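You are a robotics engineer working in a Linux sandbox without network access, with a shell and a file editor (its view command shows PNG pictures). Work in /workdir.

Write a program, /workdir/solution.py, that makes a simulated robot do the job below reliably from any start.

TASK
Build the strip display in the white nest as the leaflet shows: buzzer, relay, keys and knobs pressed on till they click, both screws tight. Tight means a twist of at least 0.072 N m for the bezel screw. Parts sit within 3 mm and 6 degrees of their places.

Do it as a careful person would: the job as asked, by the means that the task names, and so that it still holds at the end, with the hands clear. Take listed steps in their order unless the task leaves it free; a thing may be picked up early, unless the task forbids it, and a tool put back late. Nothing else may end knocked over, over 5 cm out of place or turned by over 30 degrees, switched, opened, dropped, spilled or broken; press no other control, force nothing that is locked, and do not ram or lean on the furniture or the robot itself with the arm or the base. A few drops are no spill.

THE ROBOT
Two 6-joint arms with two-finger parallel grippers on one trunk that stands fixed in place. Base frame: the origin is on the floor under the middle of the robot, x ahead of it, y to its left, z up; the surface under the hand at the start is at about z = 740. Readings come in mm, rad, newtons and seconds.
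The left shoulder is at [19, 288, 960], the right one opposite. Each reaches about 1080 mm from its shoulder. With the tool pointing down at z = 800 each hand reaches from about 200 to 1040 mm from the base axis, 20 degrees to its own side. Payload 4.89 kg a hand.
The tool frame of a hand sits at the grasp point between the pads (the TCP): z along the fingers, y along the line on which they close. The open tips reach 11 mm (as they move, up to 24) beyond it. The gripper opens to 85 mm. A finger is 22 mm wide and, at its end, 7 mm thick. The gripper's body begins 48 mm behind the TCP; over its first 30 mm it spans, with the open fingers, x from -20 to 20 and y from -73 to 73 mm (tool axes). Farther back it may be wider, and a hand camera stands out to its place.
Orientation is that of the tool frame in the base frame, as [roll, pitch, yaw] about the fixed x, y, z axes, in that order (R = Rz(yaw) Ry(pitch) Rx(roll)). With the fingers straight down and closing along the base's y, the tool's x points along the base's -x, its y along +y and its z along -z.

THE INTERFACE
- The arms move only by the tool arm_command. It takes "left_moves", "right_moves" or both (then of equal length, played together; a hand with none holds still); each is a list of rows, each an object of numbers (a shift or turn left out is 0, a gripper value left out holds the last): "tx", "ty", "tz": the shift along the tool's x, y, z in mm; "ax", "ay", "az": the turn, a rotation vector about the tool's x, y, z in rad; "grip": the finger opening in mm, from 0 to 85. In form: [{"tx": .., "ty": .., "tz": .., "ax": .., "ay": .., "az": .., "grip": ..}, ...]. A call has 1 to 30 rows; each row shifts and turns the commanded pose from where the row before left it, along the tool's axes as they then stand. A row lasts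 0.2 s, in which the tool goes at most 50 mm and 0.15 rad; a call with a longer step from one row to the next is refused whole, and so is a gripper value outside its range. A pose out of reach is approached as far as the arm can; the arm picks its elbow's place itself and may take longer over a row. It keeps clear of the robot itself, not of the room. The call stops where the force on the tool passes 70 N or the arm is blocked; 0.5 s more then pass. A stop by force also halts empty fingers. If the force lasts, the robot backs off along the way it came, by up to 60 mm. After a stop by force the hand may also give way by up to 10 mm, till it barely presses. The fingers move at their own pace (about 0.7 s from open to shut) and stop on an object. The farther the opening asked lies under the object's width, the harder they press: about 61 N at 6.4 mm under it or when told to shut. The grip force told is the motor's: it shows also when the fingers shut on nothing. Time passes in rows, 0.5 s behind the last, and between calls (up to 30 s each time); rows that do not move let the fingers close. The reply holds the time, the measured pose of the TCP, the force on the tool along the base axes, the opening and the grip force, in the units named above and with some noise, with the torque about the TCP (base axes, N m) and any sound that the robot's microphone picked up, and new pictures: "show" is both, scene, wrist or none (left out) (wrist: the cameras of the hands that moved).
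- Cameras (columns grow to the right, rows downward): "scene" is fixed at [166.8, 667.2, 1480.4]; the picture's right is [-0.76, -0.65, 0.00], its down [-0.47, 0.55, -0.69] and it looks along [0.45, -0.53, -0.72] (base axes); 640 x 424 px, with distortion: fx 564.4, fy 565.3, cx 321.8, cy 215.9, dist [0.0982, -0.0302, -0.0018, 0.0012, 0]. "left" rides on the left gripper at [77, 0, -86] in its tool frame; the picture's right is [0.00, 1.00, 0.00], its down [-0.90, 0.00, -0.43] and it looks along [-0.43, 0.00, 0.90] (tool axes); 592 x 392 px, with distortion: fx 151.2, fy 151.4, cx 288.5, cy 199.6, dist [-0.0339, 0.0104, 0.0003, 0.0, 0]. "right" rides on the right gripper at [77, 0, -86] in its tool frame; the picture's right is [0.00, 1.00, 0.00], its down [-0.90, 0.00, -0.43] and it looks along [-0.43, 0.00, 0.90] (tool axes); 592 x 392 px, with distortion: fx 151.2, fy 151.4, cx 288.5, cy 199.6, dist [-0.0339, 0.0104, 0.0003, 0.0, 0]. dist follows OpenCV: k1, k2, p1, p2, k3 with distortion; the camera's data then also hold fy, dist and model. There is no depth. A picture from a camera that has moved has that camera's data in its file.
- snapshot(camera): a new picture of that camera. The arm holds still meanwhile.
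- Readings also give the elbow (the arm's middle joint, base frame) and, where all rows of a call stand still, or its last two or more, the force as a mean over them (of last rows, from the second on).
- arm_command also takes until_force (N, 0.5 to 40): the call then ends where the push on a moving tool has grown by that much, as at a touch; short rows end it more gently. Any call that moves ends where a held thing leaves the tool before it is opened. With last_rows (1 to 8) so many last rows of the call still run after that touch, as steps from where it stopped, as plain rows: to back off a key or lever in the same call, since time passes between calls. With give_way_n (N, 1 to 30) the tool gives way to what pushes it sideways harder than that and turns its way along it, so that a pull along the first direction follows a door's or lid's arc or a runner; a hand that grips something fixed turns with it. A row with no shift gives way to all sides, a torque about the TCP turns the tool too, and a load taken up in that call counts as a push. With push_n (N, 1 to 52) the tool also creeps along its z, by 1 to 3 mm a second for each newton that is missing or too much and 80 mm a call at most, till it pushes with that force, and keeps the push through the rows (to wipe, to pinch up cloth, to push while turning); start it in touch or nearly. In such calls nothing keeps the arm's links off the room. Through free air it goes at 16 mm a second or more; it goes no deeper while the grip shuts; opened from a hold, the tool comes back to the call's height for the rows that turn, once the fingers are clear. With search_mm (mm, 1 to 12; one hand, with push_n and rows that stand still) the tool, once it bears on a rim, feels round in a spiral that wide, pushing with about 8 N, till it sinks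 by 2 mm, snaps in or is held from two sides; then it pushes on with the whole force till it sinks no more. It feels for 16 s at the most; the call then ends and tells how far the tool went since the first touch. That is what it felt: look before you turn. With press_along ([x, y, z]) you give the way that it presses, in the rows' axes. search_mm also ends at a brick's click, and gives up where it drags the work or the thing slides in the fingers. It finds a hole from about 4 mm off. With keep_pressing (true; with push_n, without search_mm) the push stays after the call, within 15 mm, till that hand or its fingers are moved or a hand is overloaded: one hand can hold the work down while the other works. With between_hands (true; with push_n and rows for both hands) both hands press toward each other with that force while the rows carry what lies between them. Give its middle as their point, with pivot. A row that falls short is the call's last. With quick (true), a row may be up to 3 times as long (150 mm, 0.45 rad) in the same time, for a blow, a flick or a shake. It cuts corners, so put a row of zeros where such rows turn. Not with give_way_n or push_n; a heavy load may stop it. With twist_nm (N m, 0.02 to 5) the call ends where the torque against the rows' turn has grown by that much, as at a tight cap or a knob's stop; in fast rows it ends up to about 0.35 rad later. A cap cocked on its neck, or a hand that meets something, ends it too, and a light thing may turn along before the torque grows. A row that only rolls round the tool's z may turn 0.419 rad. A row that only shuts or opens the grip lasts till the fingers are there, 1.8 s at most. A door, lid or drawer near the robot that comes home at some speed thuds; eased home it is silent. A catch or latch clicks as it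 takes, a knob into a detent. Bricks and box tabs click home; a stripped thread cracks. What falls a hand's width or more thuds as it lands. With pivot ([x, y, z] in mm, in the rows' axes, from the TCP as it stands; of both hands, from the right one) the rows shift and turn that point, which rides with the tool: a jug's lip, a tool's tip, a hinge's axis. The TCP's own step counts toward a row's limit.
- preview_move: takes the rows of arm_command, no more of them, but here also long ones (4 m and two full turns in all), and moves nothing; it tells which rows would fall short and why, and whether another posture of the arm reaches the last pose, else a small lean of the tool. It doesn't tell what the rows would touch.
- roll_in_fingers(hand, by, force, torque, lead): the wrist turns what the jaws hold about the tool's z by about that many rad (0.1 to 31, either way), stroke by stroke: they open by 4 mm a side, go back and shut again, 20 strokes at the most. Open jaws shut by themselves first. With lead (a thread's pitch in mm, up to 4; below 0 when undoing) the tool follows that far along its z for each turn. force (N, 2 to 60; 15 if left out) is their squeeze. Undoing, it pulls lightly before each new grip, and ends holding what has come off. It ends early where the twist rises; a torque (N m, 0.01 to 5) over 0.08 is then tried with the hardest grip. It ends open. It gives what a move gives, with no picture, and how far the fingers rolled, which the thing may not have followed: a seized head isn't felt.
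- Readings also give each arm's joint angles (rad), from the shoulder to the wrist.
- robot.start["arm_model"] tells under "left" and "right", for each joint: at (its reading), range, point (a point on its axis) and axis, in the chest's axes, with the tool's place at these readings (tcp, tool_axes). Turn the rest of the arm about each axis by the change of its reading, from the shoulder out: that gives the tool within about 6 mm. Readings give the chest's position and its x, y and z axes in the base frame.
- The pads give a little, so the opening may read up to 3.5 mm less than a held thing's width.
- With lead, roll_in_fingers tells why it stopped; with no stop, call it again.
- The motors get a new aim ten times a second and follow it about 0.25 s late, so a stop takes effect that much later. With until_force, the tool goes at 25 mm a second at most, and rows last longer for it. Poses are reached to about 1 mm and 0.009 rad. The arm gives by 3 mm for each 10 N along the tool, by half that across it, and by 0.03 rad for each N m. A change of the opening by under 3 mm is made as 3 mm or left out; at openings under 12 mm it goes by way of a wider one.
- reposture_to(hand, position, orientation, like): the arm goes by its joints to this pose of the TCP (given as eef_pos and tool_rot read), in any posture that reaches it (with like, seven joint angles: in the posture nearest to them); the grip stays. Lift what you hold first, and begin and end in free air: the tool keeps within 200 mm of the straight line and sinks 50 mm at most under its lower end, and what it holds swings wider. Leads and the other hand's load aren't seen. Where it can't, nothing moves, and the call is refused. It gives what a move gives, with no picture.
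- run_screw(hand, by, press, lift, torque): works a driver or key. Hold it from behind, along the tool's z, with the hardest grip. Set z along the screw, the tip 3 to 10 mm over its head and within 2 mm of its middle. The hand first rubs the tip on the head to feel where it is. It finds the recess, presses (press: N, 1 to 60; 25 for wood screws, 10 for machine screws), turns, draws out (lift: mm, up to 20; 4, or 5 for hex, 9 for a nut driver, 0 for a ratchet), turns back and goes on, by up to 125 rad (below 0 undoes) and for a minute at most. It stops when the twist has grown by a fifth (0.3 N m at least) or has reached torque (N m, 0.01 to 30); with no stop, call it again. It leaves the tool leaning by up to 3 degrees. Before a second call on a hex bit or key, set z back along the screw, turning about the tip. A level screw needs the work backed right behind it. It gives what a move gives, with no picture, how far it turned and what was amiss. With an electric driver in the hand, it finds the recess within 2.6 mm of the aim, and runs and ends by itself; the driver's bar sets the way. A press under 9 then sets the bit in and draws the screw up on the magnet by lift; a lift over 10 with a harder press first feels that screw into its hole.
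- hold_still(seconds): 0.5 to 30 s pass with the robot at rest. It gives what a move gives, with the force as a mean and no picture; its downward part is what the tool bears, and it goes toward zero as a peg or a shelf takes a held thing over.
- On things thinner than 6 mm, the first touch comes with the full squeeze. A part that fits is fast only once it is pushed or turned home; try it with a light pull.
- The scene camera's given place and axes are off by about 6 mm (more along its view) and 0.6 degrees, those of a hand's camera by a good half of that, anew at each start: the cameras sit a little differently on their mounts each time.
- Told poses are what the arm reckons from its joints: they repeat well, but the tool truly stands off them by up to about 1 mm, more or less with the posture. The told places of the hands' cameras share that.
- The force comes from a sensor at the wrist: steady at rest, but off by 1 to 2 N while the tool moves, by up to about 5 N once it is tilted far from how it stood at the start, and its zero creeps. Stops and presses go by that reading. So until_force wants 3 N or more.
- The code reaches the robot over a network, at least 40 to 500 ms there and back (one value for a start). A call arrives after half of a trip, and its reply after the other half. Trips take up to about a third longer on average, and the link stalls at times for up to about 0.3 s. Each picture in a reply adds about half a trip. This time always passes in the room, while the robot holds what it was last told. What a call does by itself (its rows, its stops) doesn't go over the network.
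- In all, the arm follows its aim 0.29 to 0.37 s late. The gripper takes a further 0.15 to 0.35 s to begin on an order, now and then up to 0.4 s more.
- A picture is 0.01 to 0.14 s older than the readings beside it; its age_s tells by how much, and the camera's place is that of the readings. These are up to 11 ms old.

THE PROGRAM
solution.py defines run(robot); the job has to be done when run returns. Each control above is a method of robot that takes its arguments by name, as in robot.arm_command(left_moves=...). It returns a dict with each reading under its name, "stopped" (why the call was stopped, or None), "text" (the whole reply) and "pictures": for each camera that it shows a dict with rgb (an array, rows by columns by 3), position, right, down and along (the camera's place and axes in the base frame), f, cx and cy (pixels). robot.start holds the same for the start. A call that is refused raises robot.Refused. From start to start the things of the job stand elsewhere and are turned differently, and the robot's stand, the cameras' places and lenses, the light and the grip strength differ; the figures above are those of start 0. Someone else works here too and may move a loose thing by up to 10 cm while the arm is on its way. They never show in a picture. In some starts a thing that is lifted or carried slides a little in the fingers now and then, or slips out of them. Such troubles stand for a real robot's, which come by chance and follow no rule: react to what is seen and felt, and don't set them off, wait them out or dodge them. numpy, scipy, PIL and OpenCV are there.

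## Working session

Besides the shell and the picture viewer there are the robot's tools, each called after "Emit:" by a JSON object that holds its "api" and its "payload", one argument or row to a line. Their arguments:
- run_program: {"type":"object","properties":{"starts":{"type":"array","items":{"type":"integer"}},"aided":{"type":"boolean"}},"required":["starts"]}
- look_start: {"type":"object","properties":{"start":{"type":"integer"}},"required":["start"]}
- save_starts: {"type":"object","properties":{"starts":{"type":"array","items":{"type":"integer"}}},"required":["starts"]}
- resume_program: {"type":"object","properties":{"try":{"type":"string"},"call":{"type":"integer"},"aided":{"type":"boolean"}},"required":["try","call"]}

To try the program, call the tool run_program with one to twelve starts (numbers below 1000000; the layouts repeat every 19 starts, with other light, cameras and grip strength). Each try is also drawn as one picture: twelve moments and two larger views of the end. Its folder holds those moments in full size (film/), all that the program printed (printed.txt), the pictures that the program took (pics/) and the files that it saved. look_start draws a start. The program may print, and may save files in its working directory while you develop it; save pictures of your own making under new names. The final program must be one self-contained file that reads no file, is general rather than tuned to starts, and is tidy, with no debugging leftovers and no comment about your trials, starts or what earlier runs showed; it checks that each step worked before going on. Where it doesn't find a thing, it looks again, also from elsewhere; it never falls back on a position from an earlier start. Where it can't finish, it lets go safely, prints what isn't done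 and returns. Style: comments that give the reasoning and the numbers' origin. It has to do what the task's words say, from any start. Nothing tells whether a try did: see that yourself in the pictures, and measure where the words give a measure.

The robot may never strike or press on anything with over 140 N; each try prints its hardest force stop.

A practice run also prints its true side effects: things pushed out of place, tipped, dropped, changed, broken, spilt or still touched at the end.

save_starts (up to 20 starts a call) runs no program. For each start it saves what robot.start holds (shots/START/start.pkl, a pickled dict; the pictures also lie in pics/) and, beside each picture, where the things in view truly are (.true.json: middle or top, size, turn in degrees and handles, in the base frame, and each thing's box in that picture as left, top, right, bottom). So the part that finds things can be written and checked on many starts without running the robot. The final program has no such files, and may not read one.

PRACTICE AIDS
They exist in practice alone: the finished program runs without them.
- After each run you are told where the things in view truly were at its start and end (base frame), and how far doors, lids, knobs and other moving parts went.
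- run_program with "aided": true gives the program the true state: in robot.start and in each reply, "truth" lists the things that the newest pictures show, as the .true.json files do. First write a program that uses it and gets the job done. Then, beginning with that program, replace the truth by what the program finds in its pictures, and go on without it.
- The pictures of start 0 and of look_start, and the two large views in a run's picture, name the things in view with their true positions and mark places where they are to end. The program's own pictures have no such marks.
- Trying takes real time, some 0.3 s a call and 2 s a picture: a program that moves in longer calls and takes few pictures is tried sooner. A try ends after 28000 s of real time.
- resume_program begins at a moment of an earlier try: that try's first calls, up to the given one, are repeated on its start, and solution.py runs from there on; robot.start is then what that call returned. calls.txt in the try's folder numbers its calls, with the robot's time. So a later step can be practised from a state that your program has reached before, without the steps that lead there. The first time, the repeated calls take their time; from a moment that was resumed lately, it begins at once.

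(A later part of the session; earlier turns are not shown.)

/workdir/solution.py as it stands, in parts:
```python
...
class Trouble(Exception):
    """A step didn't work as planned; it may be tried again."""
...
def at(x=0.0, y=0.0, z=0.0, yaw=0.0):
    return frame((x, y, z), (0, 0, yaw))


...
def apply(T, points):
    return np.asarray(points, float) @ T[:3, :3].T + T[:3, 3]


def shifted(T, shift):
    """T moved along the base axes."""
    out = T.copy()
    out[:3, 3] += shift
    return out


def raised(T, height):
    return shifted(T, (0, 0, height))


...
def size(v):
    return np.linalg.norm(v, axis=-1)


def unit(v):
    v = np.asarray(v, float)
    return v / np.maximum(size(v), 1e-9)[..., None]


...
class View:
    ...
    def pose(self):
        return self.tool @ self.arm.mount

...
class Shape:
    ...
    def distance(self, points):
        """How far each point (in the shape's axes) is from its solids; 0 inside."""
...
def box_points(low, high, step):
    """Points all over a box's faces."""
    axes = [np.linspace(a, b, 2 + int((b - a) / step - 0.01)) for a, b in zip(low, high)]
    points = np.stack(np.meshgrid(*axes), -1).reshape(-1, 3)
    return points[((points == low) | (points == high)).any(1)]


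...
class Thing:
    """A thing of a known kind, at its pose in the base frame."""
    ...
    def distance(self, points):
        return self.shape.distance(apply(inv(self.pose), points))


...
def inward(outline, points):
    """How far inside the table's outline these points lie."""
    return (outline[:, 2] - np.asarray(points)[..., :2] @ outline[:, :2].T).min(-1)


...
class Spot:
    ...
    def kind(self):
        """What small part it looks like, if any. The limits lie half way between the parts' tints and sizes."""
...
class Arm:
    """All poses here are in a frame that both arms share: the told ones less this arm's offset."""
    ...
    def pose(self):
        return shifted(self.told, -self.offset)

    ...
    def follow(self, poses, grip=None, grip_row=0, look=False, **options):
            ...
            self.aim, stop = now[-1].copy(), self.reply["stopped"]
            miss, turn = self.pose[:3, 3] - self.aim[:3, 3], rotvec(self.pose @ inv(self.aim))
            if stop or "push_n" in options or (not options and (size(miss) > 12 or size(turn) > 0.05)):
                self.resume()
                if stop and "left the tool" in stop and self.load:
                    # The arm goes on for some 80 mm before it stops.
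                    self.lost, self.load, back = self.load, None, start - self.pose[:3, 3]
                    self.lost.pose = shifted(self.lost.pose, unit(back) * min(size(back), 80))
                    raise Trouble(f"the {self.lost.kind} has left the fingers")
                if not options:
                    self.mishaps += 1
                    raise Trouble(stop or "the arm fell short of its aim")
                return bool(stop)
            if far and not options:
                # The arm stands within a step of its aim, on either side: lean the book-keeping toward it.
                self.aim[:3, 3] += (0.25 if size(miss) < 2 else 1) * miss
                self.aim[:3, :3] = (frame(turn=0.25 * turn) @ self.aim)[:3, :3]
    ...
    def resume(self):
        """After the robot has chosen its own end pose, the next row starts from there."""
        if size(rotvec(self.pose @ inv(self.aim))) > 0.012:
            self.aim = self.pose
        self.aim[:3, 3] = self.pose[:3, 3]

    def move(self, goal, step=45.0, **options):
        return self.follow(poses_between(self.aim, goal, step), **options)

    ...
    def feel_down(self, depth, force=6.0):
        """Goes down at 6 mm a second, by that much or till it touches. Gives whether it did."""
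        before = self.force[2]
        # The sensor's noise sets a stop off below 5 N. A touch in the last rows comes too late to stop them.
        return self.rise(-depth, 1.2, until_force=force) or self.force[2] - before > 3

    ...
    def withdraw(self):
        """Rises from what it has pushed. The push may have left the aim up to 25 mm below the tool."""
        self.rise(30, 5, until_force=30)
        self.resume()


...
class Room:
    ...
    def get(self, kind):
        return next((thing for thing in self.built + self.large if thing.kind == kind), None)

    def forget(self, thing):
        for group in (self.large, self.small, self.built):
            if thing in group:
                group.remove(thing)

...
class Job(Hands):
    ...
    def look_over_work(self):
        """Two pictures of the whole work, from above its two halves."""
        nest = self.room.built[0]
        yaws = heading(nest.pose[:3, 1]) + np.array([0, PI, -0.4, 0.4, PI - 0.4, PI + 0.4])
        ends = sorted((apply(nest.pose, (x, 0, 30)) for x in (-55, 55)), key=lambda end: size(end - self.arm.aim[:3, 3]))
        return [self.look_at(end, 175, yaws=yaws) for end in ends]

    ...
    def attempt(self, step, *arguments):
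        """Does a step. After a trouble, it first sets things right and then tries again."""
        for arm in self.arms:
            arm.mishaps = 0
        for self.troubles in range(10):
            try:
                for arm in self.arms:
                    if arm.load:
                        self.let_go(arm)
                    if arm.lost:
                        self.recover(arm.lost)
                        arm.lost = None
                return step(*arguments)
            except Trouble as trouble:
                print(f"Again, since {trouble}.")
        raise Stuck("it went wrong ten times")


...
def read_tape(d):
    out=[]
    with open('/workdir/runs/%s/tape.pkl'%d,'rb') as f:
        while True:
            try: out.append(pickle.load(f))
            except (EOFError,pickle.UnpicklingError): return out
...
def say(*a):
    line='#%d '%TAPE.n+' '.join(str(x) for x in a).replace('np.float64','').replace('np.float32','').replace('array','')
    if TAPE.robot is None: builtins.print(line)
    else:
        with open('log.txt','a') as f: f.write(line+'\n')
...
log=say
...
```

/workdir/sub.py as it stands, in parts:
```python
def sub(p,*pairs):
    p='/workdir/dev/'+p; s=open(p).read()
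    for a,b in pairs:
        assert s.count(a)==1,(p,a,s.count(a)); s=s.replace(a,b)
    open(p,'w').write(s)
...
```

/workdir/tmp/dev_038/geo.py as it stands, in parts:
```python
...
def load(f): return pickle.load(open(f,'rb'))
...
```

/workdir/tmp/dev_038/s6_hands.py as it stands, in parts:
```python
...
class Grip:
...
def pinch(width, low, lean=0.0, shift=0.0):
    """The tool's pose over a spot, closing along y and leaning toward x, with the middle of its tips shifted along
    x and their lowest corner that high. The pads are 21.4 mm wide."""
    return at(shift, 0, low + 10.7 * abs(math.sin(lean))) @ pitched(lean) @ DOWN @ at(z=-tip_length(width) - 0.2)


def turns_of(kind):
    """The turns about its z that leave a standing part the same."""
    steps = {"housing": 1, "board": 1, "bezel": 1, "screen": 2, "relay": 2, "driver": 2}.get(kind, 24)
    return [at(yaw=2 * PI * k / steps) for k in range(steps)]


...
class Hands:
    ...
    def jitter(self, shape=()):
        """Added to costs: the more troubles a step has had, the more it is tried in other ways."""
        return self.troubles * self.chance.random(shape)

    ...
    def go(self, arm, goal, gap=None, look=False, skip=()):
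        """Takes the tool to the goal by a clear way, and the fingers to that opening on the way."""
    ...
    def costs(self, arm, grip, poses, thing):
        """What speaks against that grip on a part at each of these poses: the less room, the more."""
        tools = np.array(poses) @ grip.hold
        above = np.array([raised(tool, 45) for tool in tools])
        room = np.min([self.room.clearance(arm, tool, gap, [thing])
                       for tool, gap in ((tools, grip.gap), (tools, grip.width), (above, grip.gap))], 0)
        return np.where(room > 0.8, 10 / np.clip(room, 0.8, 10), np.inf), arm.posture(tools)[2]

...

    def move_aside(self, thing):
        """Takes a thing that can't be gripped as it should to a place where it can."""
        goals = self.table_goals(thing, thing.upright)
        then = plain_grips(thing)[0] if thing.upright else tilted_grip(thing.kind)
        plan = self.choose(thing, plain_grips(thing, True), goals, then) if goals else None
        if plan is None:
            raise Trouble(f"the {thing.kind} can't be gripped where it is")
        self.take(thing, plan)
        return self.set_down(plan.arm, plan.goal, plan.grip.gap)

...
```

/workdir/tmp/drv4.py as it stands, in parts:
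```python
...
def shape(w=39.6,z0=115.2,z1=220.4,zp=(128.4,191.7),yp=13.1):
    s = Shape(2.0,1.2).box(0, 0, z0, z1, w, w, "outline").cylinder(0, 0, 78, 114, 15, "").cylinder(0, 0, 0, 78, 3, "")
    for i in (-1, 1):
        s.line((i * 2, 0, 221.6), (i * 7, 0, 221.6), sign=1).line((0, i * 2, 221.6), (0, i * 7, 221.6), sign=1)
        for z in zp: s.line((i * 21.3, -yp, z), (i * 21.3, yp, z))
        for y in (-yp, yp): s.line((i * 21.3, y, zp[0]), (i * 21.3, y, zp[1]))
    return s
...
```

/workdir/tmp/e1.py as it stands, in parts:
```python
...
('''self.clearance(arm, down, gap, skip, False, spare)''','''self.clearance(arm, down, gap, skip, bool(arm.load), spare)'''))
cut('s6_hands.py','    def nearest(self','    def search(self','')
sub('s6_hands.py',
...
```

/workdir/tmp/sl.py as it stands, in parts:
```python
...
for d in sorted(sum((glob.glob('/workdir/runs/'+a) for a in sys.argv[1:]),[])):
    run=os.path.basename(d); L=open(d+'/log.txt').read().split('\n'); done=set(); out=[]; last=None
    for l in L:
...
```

```bash
cd /workdir && cat dev/s0_head.py | sed -n 1,102p; cat dev/s2_parts.py
```

```text
"""Builds the strip display in the white nest, in the leaflet's order.

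The hand cameras find every thing on the blue table, by its colour against the table's and then by laying
its edges on the pictures. Each move is checked against a model of the room. Each part is looked at twice
before it is gripped, and checked by depth, sound and picture once it is put on. Units: mm, rad, N."""

import math
from contextlib import suppress
from dataclasses import dataclass
from functools import cache, cached_property, partial
from itertools import islice, product

import cv2
import numpy as np
from scipy import ndimage, optimize
from scipy.spatial.transform import Rotation

PI = math.pi


class Trouble(Exception):
    """A step didn't work as planned; it may be tried again."""


class NoWay(Trouble):
    """An arm can't get to a pose; nothing has moved."""


class Stuck(Exception):
    """A step can't be done."""


# ----------------------------------------------------------------------------------------------
# Rigid motions (4 x 4)
# ----------------------------------------------------------------------------------------------

def frame(shift=(0, 0, 0), turn=(0, 0, 0)):
    """The motion with that shift and that rotation vector."""
    T = np.eye(4)
    T[:3, :3] = cv2.Rodrigues(np.array(turn, float))[0]
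    T[:3, 3] = shift
    return T


def at(x=0.0, y=0.0, z=0.0, yaw=0.0):
    return frame((x, y, z), (0, 0, yaw))


def pitched(angle):
    return frame(turn=(0, angle, 0))


def inv(T):
    out = np.eye(4)
    out[:3, :3] = T[:3, :3].T
    out[:3, 3] = -T[:3, :3].T @ T[:3, 3]
    return out


def apply(T, points):
    return np.asarray(points, float) @ T[:3, :3].T + T[:3, 3]


def shifted(T, shift):
    """T moved along the base axes."""
    out = T.copy()
    out[:3, 3] += shift
    return out


def raised(T, height):
    return shifted(T, (0, 0, height))


def rotvec(T):
    return Rotation.from_matrix(T[:3, :3]).as_rotvec()


def heading(v):
    return math.atan2(v[1], v[0])


def wrap(angle, period=2 * PI):
    return (angle + period / 2) % period - period / 2


def size(v):
    return np.linalg.norm(v, axis=-1)


def unit(v):
    v = np.asarray(v, float)
    return v / np.maximum(size(v), 1e-9)[..., None]


def grid(middle, half, step, z):
    """Points on a level plane: x grows with the row, y with the column."""
    half = np.broadcast_to(half, 2)
    xs, ys = (middle[i] + np.arange(-half[i], half[i] + step / 2, step) for i in (0, 1))
    return np.stack(np.broadcast_arrays(xs[:, None], ys[None], float(z)), -1)


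# ----------------------------------------------------------------------------------------------
# The things. Sizes and tints are measured on the things themselves. Each has its origin under its
# middle, z up and x along the strip, away from the orange tab.
# ----------------------------------------------------------------------------------------------

TABLE = 740.0
NEST_TOP = 12.0
PINS = [(-70.0, -15.0), (-70.0, 15.0), (32.0, -15.0), (32.0, 15.0)]
SWITCHES = {"red key": (50.0, 12.0), "blue key": (50.0, -12.0), "white key": (67.0, 0.0)}
BUZZER_PEG, RELAY_PEG, SCREEN_X = -52.0, -27.5, -19.0
SHAFT_X, SCREW_X = 92.0, 112.0
DRIVER_X, DRIVER_TIP = 42.0, 5.0        # the drivers stand this far from their block's middle, this high
LEAFLET_LEAN = 0.54


def nest_shape():
    s = Shape().box(0, 0, 0, NEST_TOP, 299, 95).rect(-128.5, 0, NEST_TOP, 12, 22)
    for j in (-1, 1):
        for i in (-1, 1):
            s.box(i * 86.7, j * 32.7, NEST_TOP, 17, 62.6, 13.3, "")
        s.box(-129, j * 18.2, NEST_TOP, 17, 13, 13.8, "")
    return s.box(129, 0, NEST_TOP, 17, 13, 50, "")


def housing_shape():
    s = Shape(2.0).rect(0, 0, 13.6, 239.6, 48.2, sign=1).box(-127.5, 0, 0, 8.3, 11, 18)
    s.box(0, 0, 0, 2, 241, 50, "")
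    for i in (-1, 1):
        s.box(0, i * 24.1, 0, 13.5, 241.6, 2, "").box(i * 119.8, 0, 0, 13.5, 2, 50.2, "")
        s.cylinder(i * SCREW_X, 0, 2, 30.8, 5.35).circle(i * SCREW_X, 0, 30.8, 2.1)
    for x, y in PINS:
        s.cylinder(x, y, 2, 28, 2, "")
    for x, side in product((-97, -35, 60, 97), (-1.75, 1.75)):      # the ribs under the board
        s.line((x + side, -17, 9), (x + side, 17, 9))
    return s


def board_shape():
    s = Shape(2.0).box(0, 0, 0, 2, 208, 43).box(3, 0, 2, 12.1, 21.6, 15.9)
    s.cylinder(BUZZER_PEG, 0, 2, 7.5, 2.3).box(RELAY_PEG, 0, 2, 6, 10, 5.6)
    for x, y in SWITCHES.values():
        s.box(x, y, 2, 5.4, 8, 8)
    for i in (-1, 1):
        s.box(i * SHAFT_X, 0, 2, 8.1, 11.8, 11.8).cylinder(i * SHAFT_X, 0, 8.1, 34, 2.8, "")
    for x, y in PINS:
        s.circle(x, y, 2, 2.35)
    return s


def screen_shape():
    s = Shape(2.0).box(0, 0, 0, 7.5, 114.4, 43).rect(0, 0, 8, 92.6, 38.3)
    for x, y in PINS:
        s.circle(x - SCREEN_X, y, 7.5, 2.5)
    return s


def bezel_shape():
    s = Shape(2.0).box(0, 0, 0, 25, 248.4, 58, "outline").rect(SCREEN_X, 0, 25, 88.2, 34)
    for x, y in SWITCHES.values():
        s.circle(x, y, 25, 6.5)
    for i in (-1, 1):
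        s.circle(i * SHAFT_X, 0, 25, 4.2).circle(i * SCREW_X, 0, 25, 2.66)
    return s


def block_shape():
    """The tool block, with the hand driver that stays in it."""
    return Shape(4.0).box(0, 0, 0, 70, 190, 70, "top side").cylinder(DRIVER_X, 0, 70, 197, 16, "")


def driver_shape():
    """The electric driver, from its tip up. The box that has its rounded body's outline is 1.3 mm smaller all round.

    It has a black panel on two sides and a cross on top."""
    s = Shape(2.0, padding=1.3).box(0, 0, 115, 219.7, 39.4, 39.4, "outline")
    s.cylinder(0, 0, 78, 115, 14, "").cylinder(0, 0, 0, 78, 3, "")
    for i in (-1, 1):
        s.line((i * 2, 0, 221.6), (i * 7, 0, 221.6), sign=1).line((0, i * 2, 221.6), (0, i * 7, 221.6), sign=1)
        for y, z in ((-13.2, 127.2), (13.2, 191.9)):
            s.line((i * 21.3, -13.2, z), (i * 21.3, 13.2, z)).line((i * 21.3, y, 127.2), (i * 21.3, y, 191.9))
    return s


def leaflet_shape():
    """The leaflet's stand, as steps under the leaning face. The origin is on its front edge."""
    s = Shape(6.0, padding=13)
    back, top = 265 * math.tan(LEAFLET_LEAN), 265
    s.line((0, -209, 0), (0, 209, 0)).line((0, -209, 0), (back, -209, top)).line((0, 209, 0), (back, 209, top))
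    for share in np.arange(1, 25) / 24:
        s.box(back * share + 100, 0, 0, top * share, 200, 418, "")
    return s


def round_shape(radius, height, edges="top foot side"):
    return Shape(1.0).cylinder(0, 0, 0, height, radius, edges)


SHAPES = {
    "nest": nest_shape(), "housing": housing_shape(), "board": board_shape(), "screen": screen_shape(),
    "bezel": bezel_shape(), "block": block_shape(), "driver": driver_shape(), "leaflet": leaflet_shape(),
    "holder": Shape(2.0).box(0, 0, 0, 13, 90, 40),
    "buzzer": round_shape(7, 10), "spacer": round_shape(6, 11).circle(0, 0, 11, 2.5),
    "relay": Shape(1.0).box(0, 0, 0, 10, 17, 13, "top foot side"), "knob": round_shape(11.3, 15, "").circle(0, 0, 15, 10.5),
    "screw": round_shape(2, 16, "side").cylinder(0, 0, 16, 20, 4.5, "top foot"),
    **{key: round_shape(5.5, 24) for key in SWITCHES}, "lump": round_shape(9, 15),
}

# How a thing lies on its side: its pose over the spot under its middle, with its top toward x. A screw rests on
# head and tip, so its axis rises by 9 degrees; its spot is under the head.
LYING = {
    "screw": at(z=4.7) @ pitched(math.radians(81)) @ at(z=-18),
    **{kind: at(z=SHAPES[kind].bounds[1][1]) @ pitched(PI / 2) @ at(z=-SHAPES[kind].bounds[1][2] / 2, yaw=PI / 2)
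       for kind in (*SWITCHES, "spacer", "buzzer", "knob", "relay")},
}

# The parts with a bore in the foot alone, and the half axes of a ring on the foot just outside it.
BORED = {"buzzer": (4.5, 4.5), "relay": (7, 4.8), "knob": (6, 6), **{key: (3, 3) for key in SWITCHES}}

# Lightness, warmth and greenness against the blue table; anything grey is 0.27 warmer than that.
WHITE, GREY, BLACK = (0.25, 0.27, -0.03), (-0.08, 0.28, -0.04), (-0.8, 0.26, -0.04)
GREEN, ORANGE, YELLOW = (-0.62, 0.08, 0.36), (-0.3, 0.9, -0.1), (-0.1, 1.15, 0.28)
RED, BLUE, GLASS = (-0.52, 0.95, -0.39), (-0.44, -0.57, -0.14), (-0.92, 0.08, -0.11)


def tip_length(gap):
    """How far the finger tips reach beyond the TCP at that opening; they swing on an arc."""
    return float(np.interp(gap, (0, 12, 20, 40, 60, 85), (23.6, 24, 23.7, 22, 18.2, 10.5)))


def hand_shape(gap):
    """What the hand hides from its own camera, in the tool's axes: pads, links, knuckles and palm."""
    tip, s = tip_length(gap), Shape()
    for j in (-1, 1):
        s.box(0, j * (gap / 2 + 3.5), tip - 38, tip, 21, 7, "").box(0, j * (gap / 2 + 9), tip - 45, tip - 25, 15, 8, "")
        s.box(0, j * (gap / 2 + 7), tip - 55, tip - 38, 38, 14, "").box(0, j * (gap / 2 + 20), tip - 62, tip - 41, 27, 20, "")
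        s.box(0, j * (gap / 10 + 38), -80, tip - 57, 38, gap / 5 + 36, "")
    return s.box(0, 0, -100, -56, 50, 70, "")


class Thing:
    """A thing of a known kind, at its pose in the base frame."""

    def __init__(self, kind, pose, seen_from=0.0, hemmed=False):
        self.kind, self.pose, self.shape = kind, pose, SHAPES[kind]
        self.seen_from = seen_from      # how far away the camera was that placed it
        self.hemmed = hemmed            # it borders on another thing, and may be a mere strip of shadow

    @property
    def upright(self):
        return self.pose[2, 2] > 0.7

    @property
    def middle(self):
        return apply(self.pose, np.mean(self.shape.bounds, 0))

    @property
    def radius(self):
        return size(self.shape.bounds[1] - self.shape.bounds[0]) / 2

    @property
    def on_work(self):
        """Whether it is a small part that rests on something, and not on the table."""
        return self.radius < 20 and self.middle[2] > TABLE + 14

    @property
    def corners(self):
        return apply(self.pose, box_points(*self.shape.bounds, 1000))

    def distance(self, points):
        return self.shape.distance(apply(inv(self.pose), points))


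def align(things, views, covers, sigma, reaches=(4, 2.5, 1.5, 1.5), axes=None):
    """Moves the things together so that their edges lie on the pictures'. Gives the motion and the fit.

    sigma: the expected shift and turn, along these axes (the base's if none) at the first thing's middle."""
    pivot = np.eye(4) if axes is None else axes.copy()
    pivot[:3, 3] = things[0].middle
    near = [c for c in covers if c not in things
            and size(c.middle - pivot[:3, 3]) < c.radius + things[0].radius + 100]
    cameras = [inv(view.pose) for view in views]
    fixed = [[(view.hand, inv(view.arm.mount))] + [(c.shape, camera @ c.pose) for c in near]
             for view, camera in zip(views, cameras)]

    def motion(values):
        return pivot @ frame(values[:3], values[3:]) @ inv(pivot)

    def scene(values):
        out, moved = [], motion(values)
        for view, camera, hiding in zip(views, cameras, fixed):
            placed = [(thing.shape, camera @ moved @ thing.pose) for thing in things]
            out += [(view, *placed[i], hiding + placed[:i] + placed[i + 1:]) for i in range(len(placed))]
        return out

    found = fit(scene, np.maximum(sigma, 1e-4), reaches)
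    return motion(found.values), found


def on_plane(shift, turn):
    """The sigma of a thing that slides and turns on a level surface."""
    return shift, shift, 0.3, 0, 0, turn
```

```bash
cd /workdir && python3 - <<'E'
from sub import *
sub('s6_hands.py',
('''    def move_aside(self, thing):
''','''    def drag(self, thing):
        """Draws a thing 30 mm away from what hems it in, with the shut finger tips on its top."""
        arm, others = self.arm, [other for other in self.room.things if other is not thing]
        middle = thing.middle + 36 * (thing.kind == "bezel") * thing.pose[:3, 0]       # beside the bezel's window
        plumb = middle + np.outer(np.arange(30, -30, -0.5), (0, 0, 1))
        top, rim = plumb[np.argmax(thing.distance(plumb) < 0.5)], apply(thing.pose, box_points(*thing.shape.bounds, 6))
        grip, poses = Grip(pinch(0, 1), 0, 0), [at(*top) @ turn for turn in turns_of("knob")]

        def freedom(way):       # loose small parts give way, so they count less
            points = np.vstack([rim + step * way for step in (10, 20, 30)])
            rooms = [other.distance(points) + 8 * (other in self.room.small) for other in others]
            return np.minimum(np.min(rooms + [inward(self.room.outline, points)], 0), 20).mean() + self.jitter() / 5

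        for way in sorted((turn[:3, 0] for turn in turns_of("knob")), key=freedom, reverse=True)[:8]:
            cost = sum(self.costs(arm, grip, [shifted(pose, step * way) for pose in poses], thing)[0] for step in (0, 15, 30))
            if np.isfinite(cost.min()):
                self.go(arm, raised(poses[cost.argmin()] @ grip.hold, 8), gap=0)
                if arm.feel_down(16):
                    arm.move(shifted(arm.aim, 30 * way), 3, push_n=5)
                log("  drag", thing.kind, top, way, arm.pose[2, 3] - 24 - top[2], arm.force)
                arm.withdraw()
                self.room.forget(thing)
                arm.lost = Thing(thing.kind, shifted(thing.pose, 30 * way))
                return
        arm.mishaps += 1

    def move_aside(self, thing):
'''),
('''        if plan is None:
            raise Trouble(f"the {thing.kind} can't be gripped where it is")
''','''        if plan is None:
            self.drag(thing)
            raise Trouble(f"the {thing.kind} couldn't be gripped where it was")
'''))
E
cat > dev/xinj.py <<'E'
# dev only: opens the fingers at a random moment of some carries
import random
_w=open('/workdir/tmp/inj.txt').read().split()
INJ=dict(p=float(_w[0]),most=int(_w[1]),kinds=_w[2:],count={},ok=True)
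_follow=Arm.follow
def _inj(self,poses,grip=None,grip_row=0,look=False,**o):
    poses=list(poses)
    if self.load and not o and grip is None and size((poses[-1]-self.aim)[:2,3])>60 and self.load.kind.split()[-1] in INJ['kinds'] and INJ['count'].get(self.load.kind,0)<INJ['most'] and INJ['ok'] and random.random()<INJ['p']:
        moving=[i for i in range(1,len(poses)) if size((poses[i]-poses[i-1])[:2,3])>1]
        if moving:
            k=random.choice(moving[len(moving)//2:]+moving[-2:])-1; k=max(k,0)
            INJ['count'][self.load.kind]=INJ['count'].get(self.load.kind,0)+1
            start=self.pose[:3,3]; lost=self.load; hold=self.hold; self.load=None
            _follow(self,(poses+poses[-1:]*4)[:k+5],self.gap+8,k)
            lost.pose=self.pose@hold; back=start-self.pose[:3,3]; lost.pose=shifted(lost.pose,unit(back)*min(size(back),50)); self.lost=lost
            log('INJECT',lost.kind,lost.middle)
            raise Trouble('the %s was dropped on purpose'%lost.kind)
    return _follow(self,poses,grip,grip_row,look,**o)
Arm.follow=_inj
_attempt=Job.attempt
def _att(self,step,*a):
    try: return _attempt(self,step,*a)
    except Stuck as e:
        if a and isinstance(a[0],Seat) and a[0].kind not in ('housing','board','bezel','screw'):
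            print('SKIP',a[0].kind,e)
            for arm in self.arms: arm.lost=None
            self.work_views=self.look_over_work()
        else: raise
Job.attempt=_att
_print=print
def print(*a):
    if str(a[0]).startswith(('Again','A screw')): say(*a)
    else: _print(*a)
E
cat > tmp/inj.py <<'E'
"inj.py GLOB: outcome of each injected drop"
import sys,glob,re
tot=0
for d in sorted(glob.glob('/workdir/runs/'+sys.argv[1])):
    cur=None; out=[]
    for l in open(d+'/log.txt'):
        n,_,t=l.strip().partition(' ')
        if t.startswith('INJECT') or 'has left the fingers' in t:
            if cur: out.append(cur)
            cur=[n+' '+(t[7:].split(' [')[0] if t.startswith('INJ') else 'REAL '+t[17:-22])]; tot+=1
        elif t.startswith('STEP'):
            if cur: out.append(cur)
            cur=None
        elif 'on purpose' in t: pass
        elif t.startswith(('Again','SKIP','Stopped','drag','stray')) or t.strip().startswith(('drag',)):
            s=n+' '+t.replace('Again, since ','').strip()[:46]
            if cur is None: cur=['(none)']
            if len(cur)>1 and cur[-1].split(' ',1)[1].rstrip('+')==s.split(' ',1)[1]: cur[-1]+='+'
            else: cur.append(s)
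    if cur: out.append(cur)
    print(d.split('/')[-1],'clean:',[c[0].split(' ',1)[1] for c in out if len(c)==1])
    for c in out:
        if len(c)>1: print('    ',' | '.join(c)[:420])
print(tot,'drops')
E
echo "0.45 2 housing board buzzer relay key spacer screen bezel screw knob" > tmp/inj.txt
cat > dev/x85.py <<'E'
def run(robot): resume(robot,'038_start85',336,lost=True,only=1)
E
./mk2.sh xinj.py; python3 -c "import ast;ast.parse(open('/workdir/solution.py').read())"
```

```text
(no output)
```

Emit:
{"api": "run_program", "payload": {
  "starts": [0,1,2,3,4,5,6,7],
  "aided": true
}}

```text
start 0: the program ran to its end; ended at 2582 s after 869 calls; force stops 0; side effects: display bezel is still touched; picture: runs/039_start0/film.png
truly, at the start (base frame, mm): rear housing middle [690.0, 324.0, 755.0], turned -103.0 degrees; circuit board middle [594.0, 350.0, 757.0], turned 91.0 degrees; orange spacer middle [455.0, -40.0, 745.0], turned -80.0 degrees; orange spacer middle [429.0, -160.0, 745.0], turned 143.0 degrees; orange spacer middle [520.0, -121.0, 745.0], turned 100.0 degrees; orange spacer middle [447.0, 200.0, 745.0], turned 54.0 degrees; screen module middle [599.0, -215.0, 744.0], turned -151.0 degrees; front bezel middle [505.0, 305.0, 752.0], turned -90.0 degrees; round buzzer middle [718.0, 88.0, 745.0], turned -45.0 degrees; yellow relay middle [767.0, -131.0, 745.0], turned -20.0 degrees; red key cap middle [622.0, -288.0, 745.0], turned 157.0 degrees; blue key cap middle [422.0, 34.0, 745.0], turned 164.0 degrees; white key cap middle [550.0, -356.0, 745.0], turned -55.0 degrees; bezel screw middle [536.0, 59.0, 743.0], turned 120.0 degrees; bezel screw middle [403.0, -34.0, 743.0], turned -131.0 degrees; silver knob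 middle [472.0, 107.0, 747.0], turned -19.0 degrees
truly, at the end (base frame, mm): rear housing middle [635.0, 6.0, 767.0], turned -90.0 degrees; circuit board middle [635.0, 1.0, 778.0], turned -91.0 degrees; screen module middle [635.0, 19.0, 778.0], turned -90.0 degrees; front bezel middle [636.0, 0.0, 776.0], turned -91.0 degrees; round buzzer middle [576.0, 164.0, 747.0], turned 165.0 degrees; red key cap middle [646.0, -50.0, 777.0], turned 98.0 degrees; blue key cap middle [622.0, -49.0, 777.0], turned -39.0 degrees; white key cap middle [634.0, -66.0, 777.0], turned 90.0 degrees; bezel screw middle [637.0, 112.0, 790.0], turned -77.0 degrees; bezel screw middle [403.0, -34.0, 743.0], turned -132.0 degrees; silver knob middle [472.0, 107.0, 747.0], turned -19.0 degrees; silver knob middle [502.0, -27.0, 747.0], turned -140.0 degrees; leaflet middle [900.0, 153.0, 873.0], turned -98.0 degrees; screw block middle [500.0, -260.0, 746.0], turned -90.0 degrees; electric cross screwdriver shaft middle [723.0, -307.0, 795.0], turned to -0.0 degrees (shut 0.0, open 360.0); way bar (green end pushed in: it drives in; red: o middle [718.0, -309.0, 848.0], slid to 5.0 (shut -5.0, open 5.0)
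truly, parts that move: electric cross screwdriver shaft turns from 0 (shut) to 360 (open) degrees: -0 at the start, -0 to -0 on the way, -0 at the end; way bar (green end pushed in: it drives in; red: o slides from -5 (shut) to 5 (open) mm: 5 at the start, 5 to 5 on the way, 5 at the end
#262 SKIP buzzer it went wrong ten times
#784 Stopped, since it went wrong ten times. Not done: the screw at -112, 0 mm from the strip's middle, and the 4 steps after it.
#869 The hand isn't clear, since it went wrong ten times.

start 1: the program ran to its end; ended at 1927 s after 649 calls; force stops 0; side effects: none; picture: runs/039_start1/film.png
truly, at the start (base frame, mm): rear housing middle [796.0, 333.0, 755.0], turned -161.0 degrees; circuit board middle [546.0, 419.0, 757.0], turned -83.0 degrees; orange spacer middle [627.0, 247.0, 745.0], turned -172.0 degrees; orange spacer middle [458.0, 225.0, 745.0], turned -101.0 degrees; orange spacer middle [338.0, 369.0, 745.0], turned 95.0 degrees; orange spacer middle [480.0, 111.0, 745.0], turned -110.0 degrees; screen module middle [504.0, -218.0, 744.0], turned 100.0 degrees; front bezel middle [392.0, 279.0, 752.0], turned -90.0 degrees; round buzzer middle [411.0, -6.0, 745.0], turned 0.0 degrees; yellow relay middle [615.0, 34.0, 745.0], turned 133.0 degrees; red key cap middle [332.0, 445.0, 745.0], turned 73.0 degrees; blue key cap middle [416.0, -305.0, 745.0], turned 16.0 degrees; white key cap middle [454.0, 312.0, 745.0], turned -114.0 degrees; bezel screw middle [361.0, 101.0, 743.0], turned 179.0 degrees; bezel screw middle [464.0, -122.0, 743.0], turned -26.0 degrees; silver knob middle [343.0, -32.0, 747.0], turned -14.0 degrees
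truly, at the end (base frame, mm): rear housing middle [535.0, 106.0, 767.0], turned -90.0 degrees; circuit board middle [536.0, 100.0, 778.0], turned -90.0 degrees; orange spacer middle [551.0, 69.0, 768.0], turned -171.0 degrees; screen module middle [454.0, 64.0, 744.0], turned 89.0 degrees; front bezel middle [536.0, 101.0, 773.0], turned -90.0 degrees; round buzzer middle [536.0, 152.0, 768.0], turned -66.0 degrees; yellow relay middle [536.0, 127.0, 768.0], turned 90.0 degrees; red key cap middle [548.0, 50.0, 777.0], turned 94.0 degrees; blue key cap middle [524.0, 50.0, 777.0], turned -164.0 degrees; white key cap middle [536.0, 33.0, 777.0], turned 68.0 degrees; bezel screw middle [479.0, 181.0, 743.0], turned 176.0 degrees; bezel screw middle [484.0, 77.0, 753.0], turned -63.0 degrees; silver knob middle [343.0, -32.0, 747.0], turned -14.0 degrees; silver knob middle [404.0, 52.0, 747.0], turned -75.0 degrees
#359 SKIP spacer it went wrong ten times
#455 SKIP screen it went wrong ten times
#648 Stopped, since it went wrong ten times. Not done: the screw at -112, 0 mm from the strip's middle, and the 4 steps after it.

start 2: the program ran to its end; ended at 3693 s after 1110 calls; force stops 0; side effects: none; picture: runs/039_start2/film.png
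truly, at the start (base frame, mm): rear housing middle [724.0, 285.0, 755.0], turned -94.0 degrees; circuit board middle [592.0, 273.0, 757.0], turned 99.0 degrees; orange spacer middle [484.0, 187.0, 745.0], turned -122.0 degrees; orange spacer middle [730.0, -36.0, 745.0], turned 152.0 degrees; orange spacer middle [641.0, -186.0, 745.0], turned 71.0 degrees; orange spacer middle [751.0, 105.0, 745.0], turned -109.0 degrees; screen module middle [490.0, -80.0, 744.0], turned 98.0 degrees; front bezel middle [490.0, 341.0, 752.0], turned -90.0 degrees; round buzzer middle [460.0, 87.0, 745.0], turned 73.0 degrees; yellow relay middle [431.0, -24.0, 745.0], turned -33.0 degrees; red key cap middle [445.0, -296.0, 745.0], turned 0.0 degrees; blue key cap middle [521.0, -170.0, 745.0], turned -62.0 degrees; white key cap middle [572.0, -1.0, 745.0], turned 164.0 degrees; bezel screw middle [528.0, -378.0, 743.0], turned -169.0 degrees; bezel screw middle [755.0, -66.0, 743.0], turned 47.0 degrees; silver knob middle [459.0, -175.0, 747.0], turned 23.0 degrees
truly, at the end (base frame, mm): rear housing middle [635.0, 6.0, 767.0], turned -90.0 degrees; circuit board middle [635.0, -1.0, 778.0], turned -90.0 degrees; orange spacer middle [692.0, 29.0, 746.0], turned -123.0 degrees; orange spacer middle [658.0, -169.0, 745.0], turned 59.0 degrees; screen module middle [635.0, 19.0, 778.0], turned -90.0 degrees; front bezel middle [788.0, 47.0, 752.0], turned -89.0 degrees; red key cap middle [647.0, -51.0, 777.0], turned -120.0 degrees; blue key cap middle [623.0, -51.0, 777.0], turned 35.0 degrees; white key cap middle [629.0, -39.0, 768.0], turned 102.0 degrees; bezel screw middle [528.0, -378.0, 743.0], turned -169.0 degrees; bezel screw middle [704.0, -95.0, 743.0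], turned -113.0 degrees; silver knob middle [459.0, -175.0, 747.0], turned 23.0 degrees; silver knob middle [494.0, 46.0, 747.0], turned 37.0 degrees
#358 SKIP white key it went wrong ten times
#555 SKIP spacer it went wrong ten times
#631 SKIP spacer it went wrong ten times
#1109 Stopped, since it went wrong ten times. Not done: the bezel at 0, 0 mm from the strip's middle, and the 5 steps after it.

start 3: the program ran to its end; ended at 416 s after 146 calls; force stops 0; side effects: none; picture: runs/039_start3/film.png
truly, at the start (base frame, mm): rear housing middle [751.0, 226.0, 755.0], turned -169.0 degrees; circuit board middle [571.0, 199.0, 757.0], turned -97.0 degrees; orange spacer middle [491.0, 29.0, 745.0], turned 100.0 degrees; orange spacer middle [399.0, -167.0, 745.0], turned -153.0 degrees; orange spacer middle [409.0, -220.0, 745.0], turned -27.0 degrees; orange spacer middle [570.0, -284.0, 745.0], turned 54.0 degrees; screen module middle [481.0, -504.0, 744.0], turned -11.0 degrees; front bezel middle [419.0, 46.0, 752.0], turned 83.0 degrees; round buzzer middle [650.0, 149.0, 745.0], turned -162.0 degrees; yellow relay middle [502.0, -167.0, 745.0], turned -115.0 degrees; red key cap middle [397.0, -396.0, 745.0], turned -8.0 degrees; blue key cap middle [698.0, -47.0, 745.0], turned 83.0 degrees; white key cap middle [467.0, -277.0, 745.0], turned 128.0 degrees; bezel screw middle [516.0, -282.0, 743.0], turned -114.0 degrees; bezel screw middle [492.0, -216.0, 743.0], turned 98.0 degrees; silver knob middle [670.0, 36.0, 747.0], turned -110.0 degrees
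truly, at the end (base frame, mm): rear housing middle [585.0, -94.0, 767.0], turned -90.0 degrees; circuit board middle [520.0, -62.0, 762.0], turned -90.0 degrees; orange spacer middle [489.0, 29.0, 745.0], turned 101.0 degrees; orange spacer middle [399.0, -167.0, 745.0], turned -153.0 degrees; orange spacer middle [409.0, -220.0, 745.0], turned -27.0 degrees; orange spacer middle [570.0, -284.0, 745.0], turned 54.0 degrees; screen module middle [481.0, -504.0, 744.0], turned -11.0 degrees; front bezel middle [419.0, 46.0, 752.0], turned 83.0 degrees; round buzzer middle [650.0, 149.0, 745.0], turned -162.0 degrees; yellow relay middle [477.0, -170.0, 745.0], turned -15.0 degrees; red key cap middle [397.0, -396.0, 745.0], turned -8.0 degrees; white key cap middle [467.0, -277.0, 745.0], turned 128.0 degrees; bezel screw middle [516.0, -282.0, 743.0], turned -114.0 degrees; bezel screw middle [492.0, -216.0, 743.0], turned 98.0 degrees; silver knob middle [709.0, 44.0, 747.0], turned -90.0 degrees; silver knob middle [400.0, -289.0, 747.0], turned -165.0 degrees
#145 Stopped, since it went wrong ten times. Not done: the board at 0, 0 mm from the strip's middle, and the 16 steps after it.

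start 4: the program ran to its end; ended at 983 s after 277 calls; force stops 0; side effects: none; picture: runs/039_start4/film.png
truly, at the start (base frame, mm): rear housing middle [738.0, 308.0, 755.0], turned 97.0 degrees; circuit board middle [597.0, 230.0, 757.0], turned -86.0 degrees; orange spacer middle [748.0, 141.0, 745.0], turned -18.0 degrees; orange spacer middle [536.0, 85.0, 745.0], turned 159.0 degrees; orange spacer middle [743.0, -67.0, 745.0], turned -91.0 degrees; orange spacer middle [701.0, 112.0, 745.0], turned 39.0 degrees; screen module middle [482.0, -142.0, 744.0], turned -165.0 degrees; front bezel middle [509.0, 266.0, 752.0], turned -90.0 degrees; round buzzer middle [450.0, 215.0, 745.0], turned 145.0 degrees; yellow relay middle [531.0, 53.0, 745.0], turned -13.0 degrees; red key cap middle [558.0, -366.0, 745.0], turned -50.0 degrees; blue key cap middle [571.0, -163.0, 745.0], turned -31.0 degrees; white key cap middle [549.0, -35.0, 745.0], turned 132.0 degrees; bezel screw middle [569.0, -261.0, 743.0], turned 99.0 degrees; bezel screw middle [458.0, -251.0, 743.0], turned -55.0 degrees; silver knob middle [439.0, -38.0, 747.0], turned 22.0 degrees
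truly, at the end (base frame, mm): rear housing middle [635.0, -84.0, 771.0], turned 90.0 degrees; circuit board middle [597.0, 230.0, 757.0], turned -86.0 degrees; orange spacer middle [748.0, 141.0, 745.0], turned -18.0 degrees; orange spacer middle [536.0, 85.0, 745.0], turned 159.0 degrees; orange spacer middle [743.0, -67.0, 745.0], turned -91.0 degrees; orange spacer middle [701.0, 112.0, 745.0], turned 39.0 degrees; screen module middle [482.0, -142.0, 744.0], turned -165.0 degrees; front bezel middle [509.0, 266.0, 752.0], turned -90.0 degrees; round buzzer middle [450.0, 215.0, 745.0], turned 145.0 degrees; yellow relay middle [531.0, 53.0, 745.0], turned -13.0 degrees; red key cap middle [558.0, -366.0, 745.0], turned -50.0 degrees; blue key cap middle [571.0, -163.0, 745.0], turned -31.0 degrees; white key cap middle [549.0, -35.0, 745.0], turned 132.0 degrees; bezel screw middle [569.0, -261.0, 743.0], turned 99.0 degrees; bezel screw middle [458.0, -251.0, 743.0], turned -55.0 degrees; silver knob middle [439.0, -38.0, 747.0], turned 22.0 degrees
#276 Stopped, since it went wrong ten times. Not done: the housing at 0, 0 mm from the strip's middle, and the 17 steps after it.

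start 5: the program ran to its end; ended at 2719 s after 940 calls; force stops 0; side effects: none; picture: runs/039_start5/film.png
truly, at the start (base frame, mm): rear housing middle [699.0, 401.0, 755.0], turned 102.0 degrees; circuit board middle [583.0, 426.0, 757.0], turned -83.0 degrees; orange spacer middle [523.0, 192.0, 745.0], turned 117.0 degrees; orange spacer middle [434.0, 211.0, 745.0], turned 101.0 degrees; orange spacer middle [431.0, -8.0, 745.0], turned -141.0 degrees; orange spacer middle [508.0, -264.0, 745.0], turned 119.0 degrees; screen module middle [741.0, 40.0, 744.0], turned 106.0 degrees; front bezel middle [503.0, 439.0, 752.0], turned -90.0 degrees; round buzzer middle [454.0, 164.0, 745.0], turned 118.0 degrees; yellow relay middle [518.0, 274.0, 745.0], turned 35.0 degrees; red key cap middle [739.0, 230.0, 745.0], turned -52.0 degrees; blue key cap middle [494.0, 85.0, 745.0], turned 158.0 degrees; white key cap middle [470.0, -2.0, 745.0], turned 17.0 degrees; bezel screw middle [551.0, 150.0, 743.0], turned -69.0 degrees; bezel screw middle [407.0, 127.0, 743.0], turned -146.0 degrees; silver knob middle [538.0, 26.0, 747.0], turned 164.0 degrees
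truly, at the end (base frame, mm): rear housing middle [635.0, 106.0, 767.0], turned -90.0 degrees; circuit board middle [635.0, 101.0, 778.0], turned -90.0 degrees; screen module middle [635.0, 119.0, 778.0], turned 90.0 degrees; front bezel middle [635.0, 100.0, 773.0], turned -90.0 degrees; red key cap middle [647.0, 51.0, 777.0], turned 154.0 degrees; blue key cap middle [623.0, 51.0, 777.0], turned -106.0 degrees; white key cap middle [635.0, 34.0, 777.0], turned -60.0 degrees; bezel screw middle [635.0, 212.0, 779.0], turned -20.0 degrees; silver knob middle [635.0, 193.0, 793.0], turned -178.0 degrees; silver knob middle [635.0, 9.0, 793.0], turned -99.0 degrees
#939 The strip display is built.

start 6: the program ran to its end; ended at 1916 s after 744 calls; force stops 0; side effects: none; picture: runs/039_start6/film.png
truly, at the start (base frame, mm): rear housing middle [594.0, 161.0, 755.0], turned -92.0 degrees; circuit board middle [492.0, 186.0, 757.0], turned -106.0 degrees; orange spacer middle [408.0, -5.0, 745.0], turned -1.0 degrees; orange spacer middle [397.0, -154.0, 745.0], turned -140.0 degrees; orange spacer middle [546.0, -269.0, 745.0], turned 98.0 degrees; orange spacer middle [593.0, -85.0, 745.0], turned -80.0 degrees; screen module middle [483.0, -409.0, 744.0], turned 3.0 degrees; front bezel middle [343.0, 198.0, 752.0], turned 101.0 degrees; round buzzer middle [382.0, -227.0, 745.0], turned 59.0 degrees; yellow relay middle [578.0, -188.0, 745.0], turned -19.0 degrees; red key cap middle [629.0, -265.0, 745.0], turned -5.0 degrees; blue key cap middle [631.0, -202.0, 745.0], turned 177.0 degrees; white key cap middle [359.0, -49.0, 745.0], turned -106.0 degrees; bezel screw middle [561.0, -44.0, 743.0], turned 166.0 degrees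; bezel screw middle [344.0, -187.0, 743.0], turned 142.0 degrees; silver knob middle [296.0, -45.0, 747.0], turned 64.0 degrees
truly, at the end (base frame, mm): rear housing middle [485.0, -94.0, 767.0], turned -90.0 degrees; screen module middle [485.0, -81.0, 778.0], turned 90.0 degrees; front bezel middle [485.0, -100.0, 773.0], turned -90.0 degrees; red key cap middle [497.0, -150.0, 777.0], turned 148.0 degrees; blue key cap middle [473.0, -150.0, 777.0], turned -119.0 degrees; white key cap middle [485.0, -167.0, 777.0], turned 27.0 degrees; bezel screw middle [485.0, 12.0, 779.0], turned -106.0 degrees; silver knob middle [485.0, -192.0, 793.0], turned 63.0 degrees; silver knob middle [485.0, -8.0, 793.0], turned -1.0 degrees; cross screwdriver middle [621.0, -454.0, 841.0], turned -105.0 degrees
#743 The strip display is built.

start 7: the program ran to its end; ended at 1297 s after 534 calls; force stops 0; side effects: none; picture: runs/039_start7/film.png
truly, at the start (base frame, mm): rear housing middle [639.0, 82.0, 755.0], turned -91.0 degrees; circuit board middle [538.0, 257.0, 757.0], turned -88.0 degrees; orange spacer middle [363.0, 89.0, 745.0], turned 60.0 degrees; orange spacer middle [403.0, -46.0, 745.0], turned 171.0 degrees; orange spacer middle [434.0, -187.0, 745.0], turned -31.0 degrees; orange spacer middle [470.0, 83.0, 745.0], turned -8.0 degrees; screen module middle [555.0, -280.0, 744.0], turned 174.0 degrees; front bezel middle [383.0, 280.0, 752.0], turned -98.0 degrees; round buzzer middle [653.0, 342.0, 745.0], turned 1.0 degrees; yellow relay middle [411.0, 71.0, 745.0], turned -10.0 degrees; red key cap middle [370.0, -108.0, 745.0], turned 68.0 degrees; blue key cap middle [463.0, 123.0, 745.0], turned -101.0 degrees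; white key cap middle [395.0, -166.0, 745.0], turned -46.0 degrees; bezel screw middle [456.0, -93.0, 743.0], turned -146.0 degrees; bezel screw middle [474.0, -251.0, 743.0], turned -5.0 degrees; silver knob middle [353.0, -39.0, 747.0], turned 17.0 degrees
truly, at the end (base frame, mm): rear housing middle [535.0, -44.0, 767.0], turned -90.0 degrees; circuit board middle [535.0, -50.0, 778.0], turned -90.0 degrees; screen module middle [535.0, -31.0, 778.0], turned 90.0 degrees; front bezel middle [535.0, -50.0, 773.0], turned -90.0 degrees; red key cap middle [547.0, -100.0, 777.0], turned -136.0 degrees; blue key cap middle [523.0, -100.0, 777.0], turned 104.0 degrees; white key cap middle [534.0, -117.0, 777.0], turned -141.0 degrees; bezel screw middle [535.0, 62.0, 779.0], turned 83.0 degrees; bezel screw middle [535.0, -162.0, 779.0], turned -122.0 degrees; silver knob middle [535.0, 42.0, 793.0], turned -29.0 degrees; silver knob middle [534.0, -142.0, 793.0], turned -143.0 degrees
#533 The strip display is built.
```

```bash
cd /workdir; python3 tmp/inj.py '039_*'
```

```text
039_start0 clean: ['housing', 'housing', 'board', 'board', 'buzzer', 'REAL buzzer', 'REAL buzzer', 'blue key', 'blue key', 'spacer', 'spacer', 'REAL screen', 'bezel']
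     #119 buzzer | #127 drag buzzer [691.11  13.84 754.5 ] [1. 0. 0.]  | #128 the buzzer couldn't be gripped where it was. | #135 the fingers didn't shut on the buzzer. | #167 the fingers met something beside the buzzer.+ | #205 the fingers didn't shut on the buzzer.
     #262 REAL buzzer | #262 SKIP buzzer it went wrong ten times
     #533 screen | #540 drag screen [559.51 -13.   747.75] [-0.71 -0.7 | #541 the screen couldn't be gripped where it was.
     #562 screen | #616 no screen is found on the table. | #639 drag screen [565.77  16.95 763.46] [-0.97  0.2 | #640 the screen couldn't be gripped where it was.
     (none) | #704 the screw doesn't sit as it should. | #714 the fingers didn't shut on the screw.+++++++ | #784 stopped in row 1 (right hand): the held thing  | #784 Stopped, since it went wrong ten times. Not do | #792 the fingers didn't shut on the screw.+++++++++
039_start1 clean: ['housing', 'buzzer', 'red key', 'white key', 'white key', 'screen', 'bezel', 'screw']
     #293 spacer | #299 drag spacer [538.88 181.25 775.71] [1. 0. 0.]  | #300 the spacer couldn't be gripped where it was. | #306 drag spacer [539.84 180.92 775.88] [1. 0. 0.]  | #307 the spacer couldn't be gripped where it was. | #313 drag spacer [539.9  180.91 775.7 ] [0.97 0.26  | #314 the spacer couldn't be gripped where it was. | #320 drag spacer [539.74 179.82 777.55] [0.97 0.26  | #321 the spacer couldn't be grippe
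     #414 screen | #421 the fingers met something beside the screen.+++++++ | #455 SKIP screen it went wrong ten times
     #513 screw | #522 the screw couldn't be gripped where it was.++ | #532 the fingers met something beside the screw. | #573 the screw couldn't be gripped where it was.+++ | #648 Stopped, since it went wrong ten times. Not do
039_start2 clean: ['housing', 'housing', 'relay', 'relay', 'red key', 'red key', 'blue key', 'blue key', 'screen', 'bezel']
     #299 white key | #306 the fingers met something beside the white key++++++++ | #358 SKIP white key it went wrong ten times
     #393 spacer | #410 the spacer doesn't go onto its seat.+
     #432 spacer | #450 the spacer doesn't go onto its seat.+++++ | #555 SKIP spacer it went wrong ten times
     #559 REAL spacer | #567 the fingers didn't shut on the spacer.++++++++ | #631 SKIP spacer it went wrong ten times
     #652 screen | #659 drag screen [562.52  12.89 747.75] [-1.  0.  0 | #660 the screen couldn't be gripped where it was.
     #705 bezel | #759 no bezel is found on the table.+++++++ | #1109 Stopped, since it went wrong ten times. Not do
039_start3 clean: ['housing', 'housing', 'board']
     #87 board | #96 the fingers didn't shut on the board.+++++++ | #145 Stopped, since it went wrong ten times. Not do
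039_start4 clean: []
     (none) | #39 stopped in row 1 (left hand): the held thing l
     #62 housing | #99 the housing doesn't sit as it should. | #149 no housing is found on the table.++++++ | #276 Stopped, since it went wrong ten times. Not do
039_start5 clean: ['board', 'buzzer', 'buzzer', 'relay', 'red key', 'red key', 'white key', 'REAL white key', 'spacer', 'REAL spacer', 'spacer', 'REAL screen', 'screen', 'bezel', 'bezel', 'screw']
     #65 board | #82 the board doesn't sit as it should.+++
     #225 relay | #253 the relay doesn't go onto its seat.
     #589 REAL spacer | #690 the spacer didn't come to lie as it should.
     #733 screen | #740 the fingers met something beside the screen. | #744 drag screen [556.73 116.47 747.75] [-0.97  0.2 | #745 the screen couldn't be gripped where it was.
039_start6 clean: ['housing', 'housing', 'board', 'board', 'buzzer', 'blue key', 'blue key', 'white key', 'white key', 'spacer', 'spacer', 'screw', 'screw', 'knob']
     #112 buzzer | #132 the fingers didn't shut on the buzzer.
     #685 knob | #693 the fingers didn't shut on the knob.+
039_start7 clean: ['board', 'white key', 'white key', 'spacer', 'screen', 'bezel', 'screw', 'REAL screw']
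     #256 spacer | #262 the fingers met something beside the spacer.
     #404 screw | #413 the fingers didn't shut on the screw.
95 drops
```

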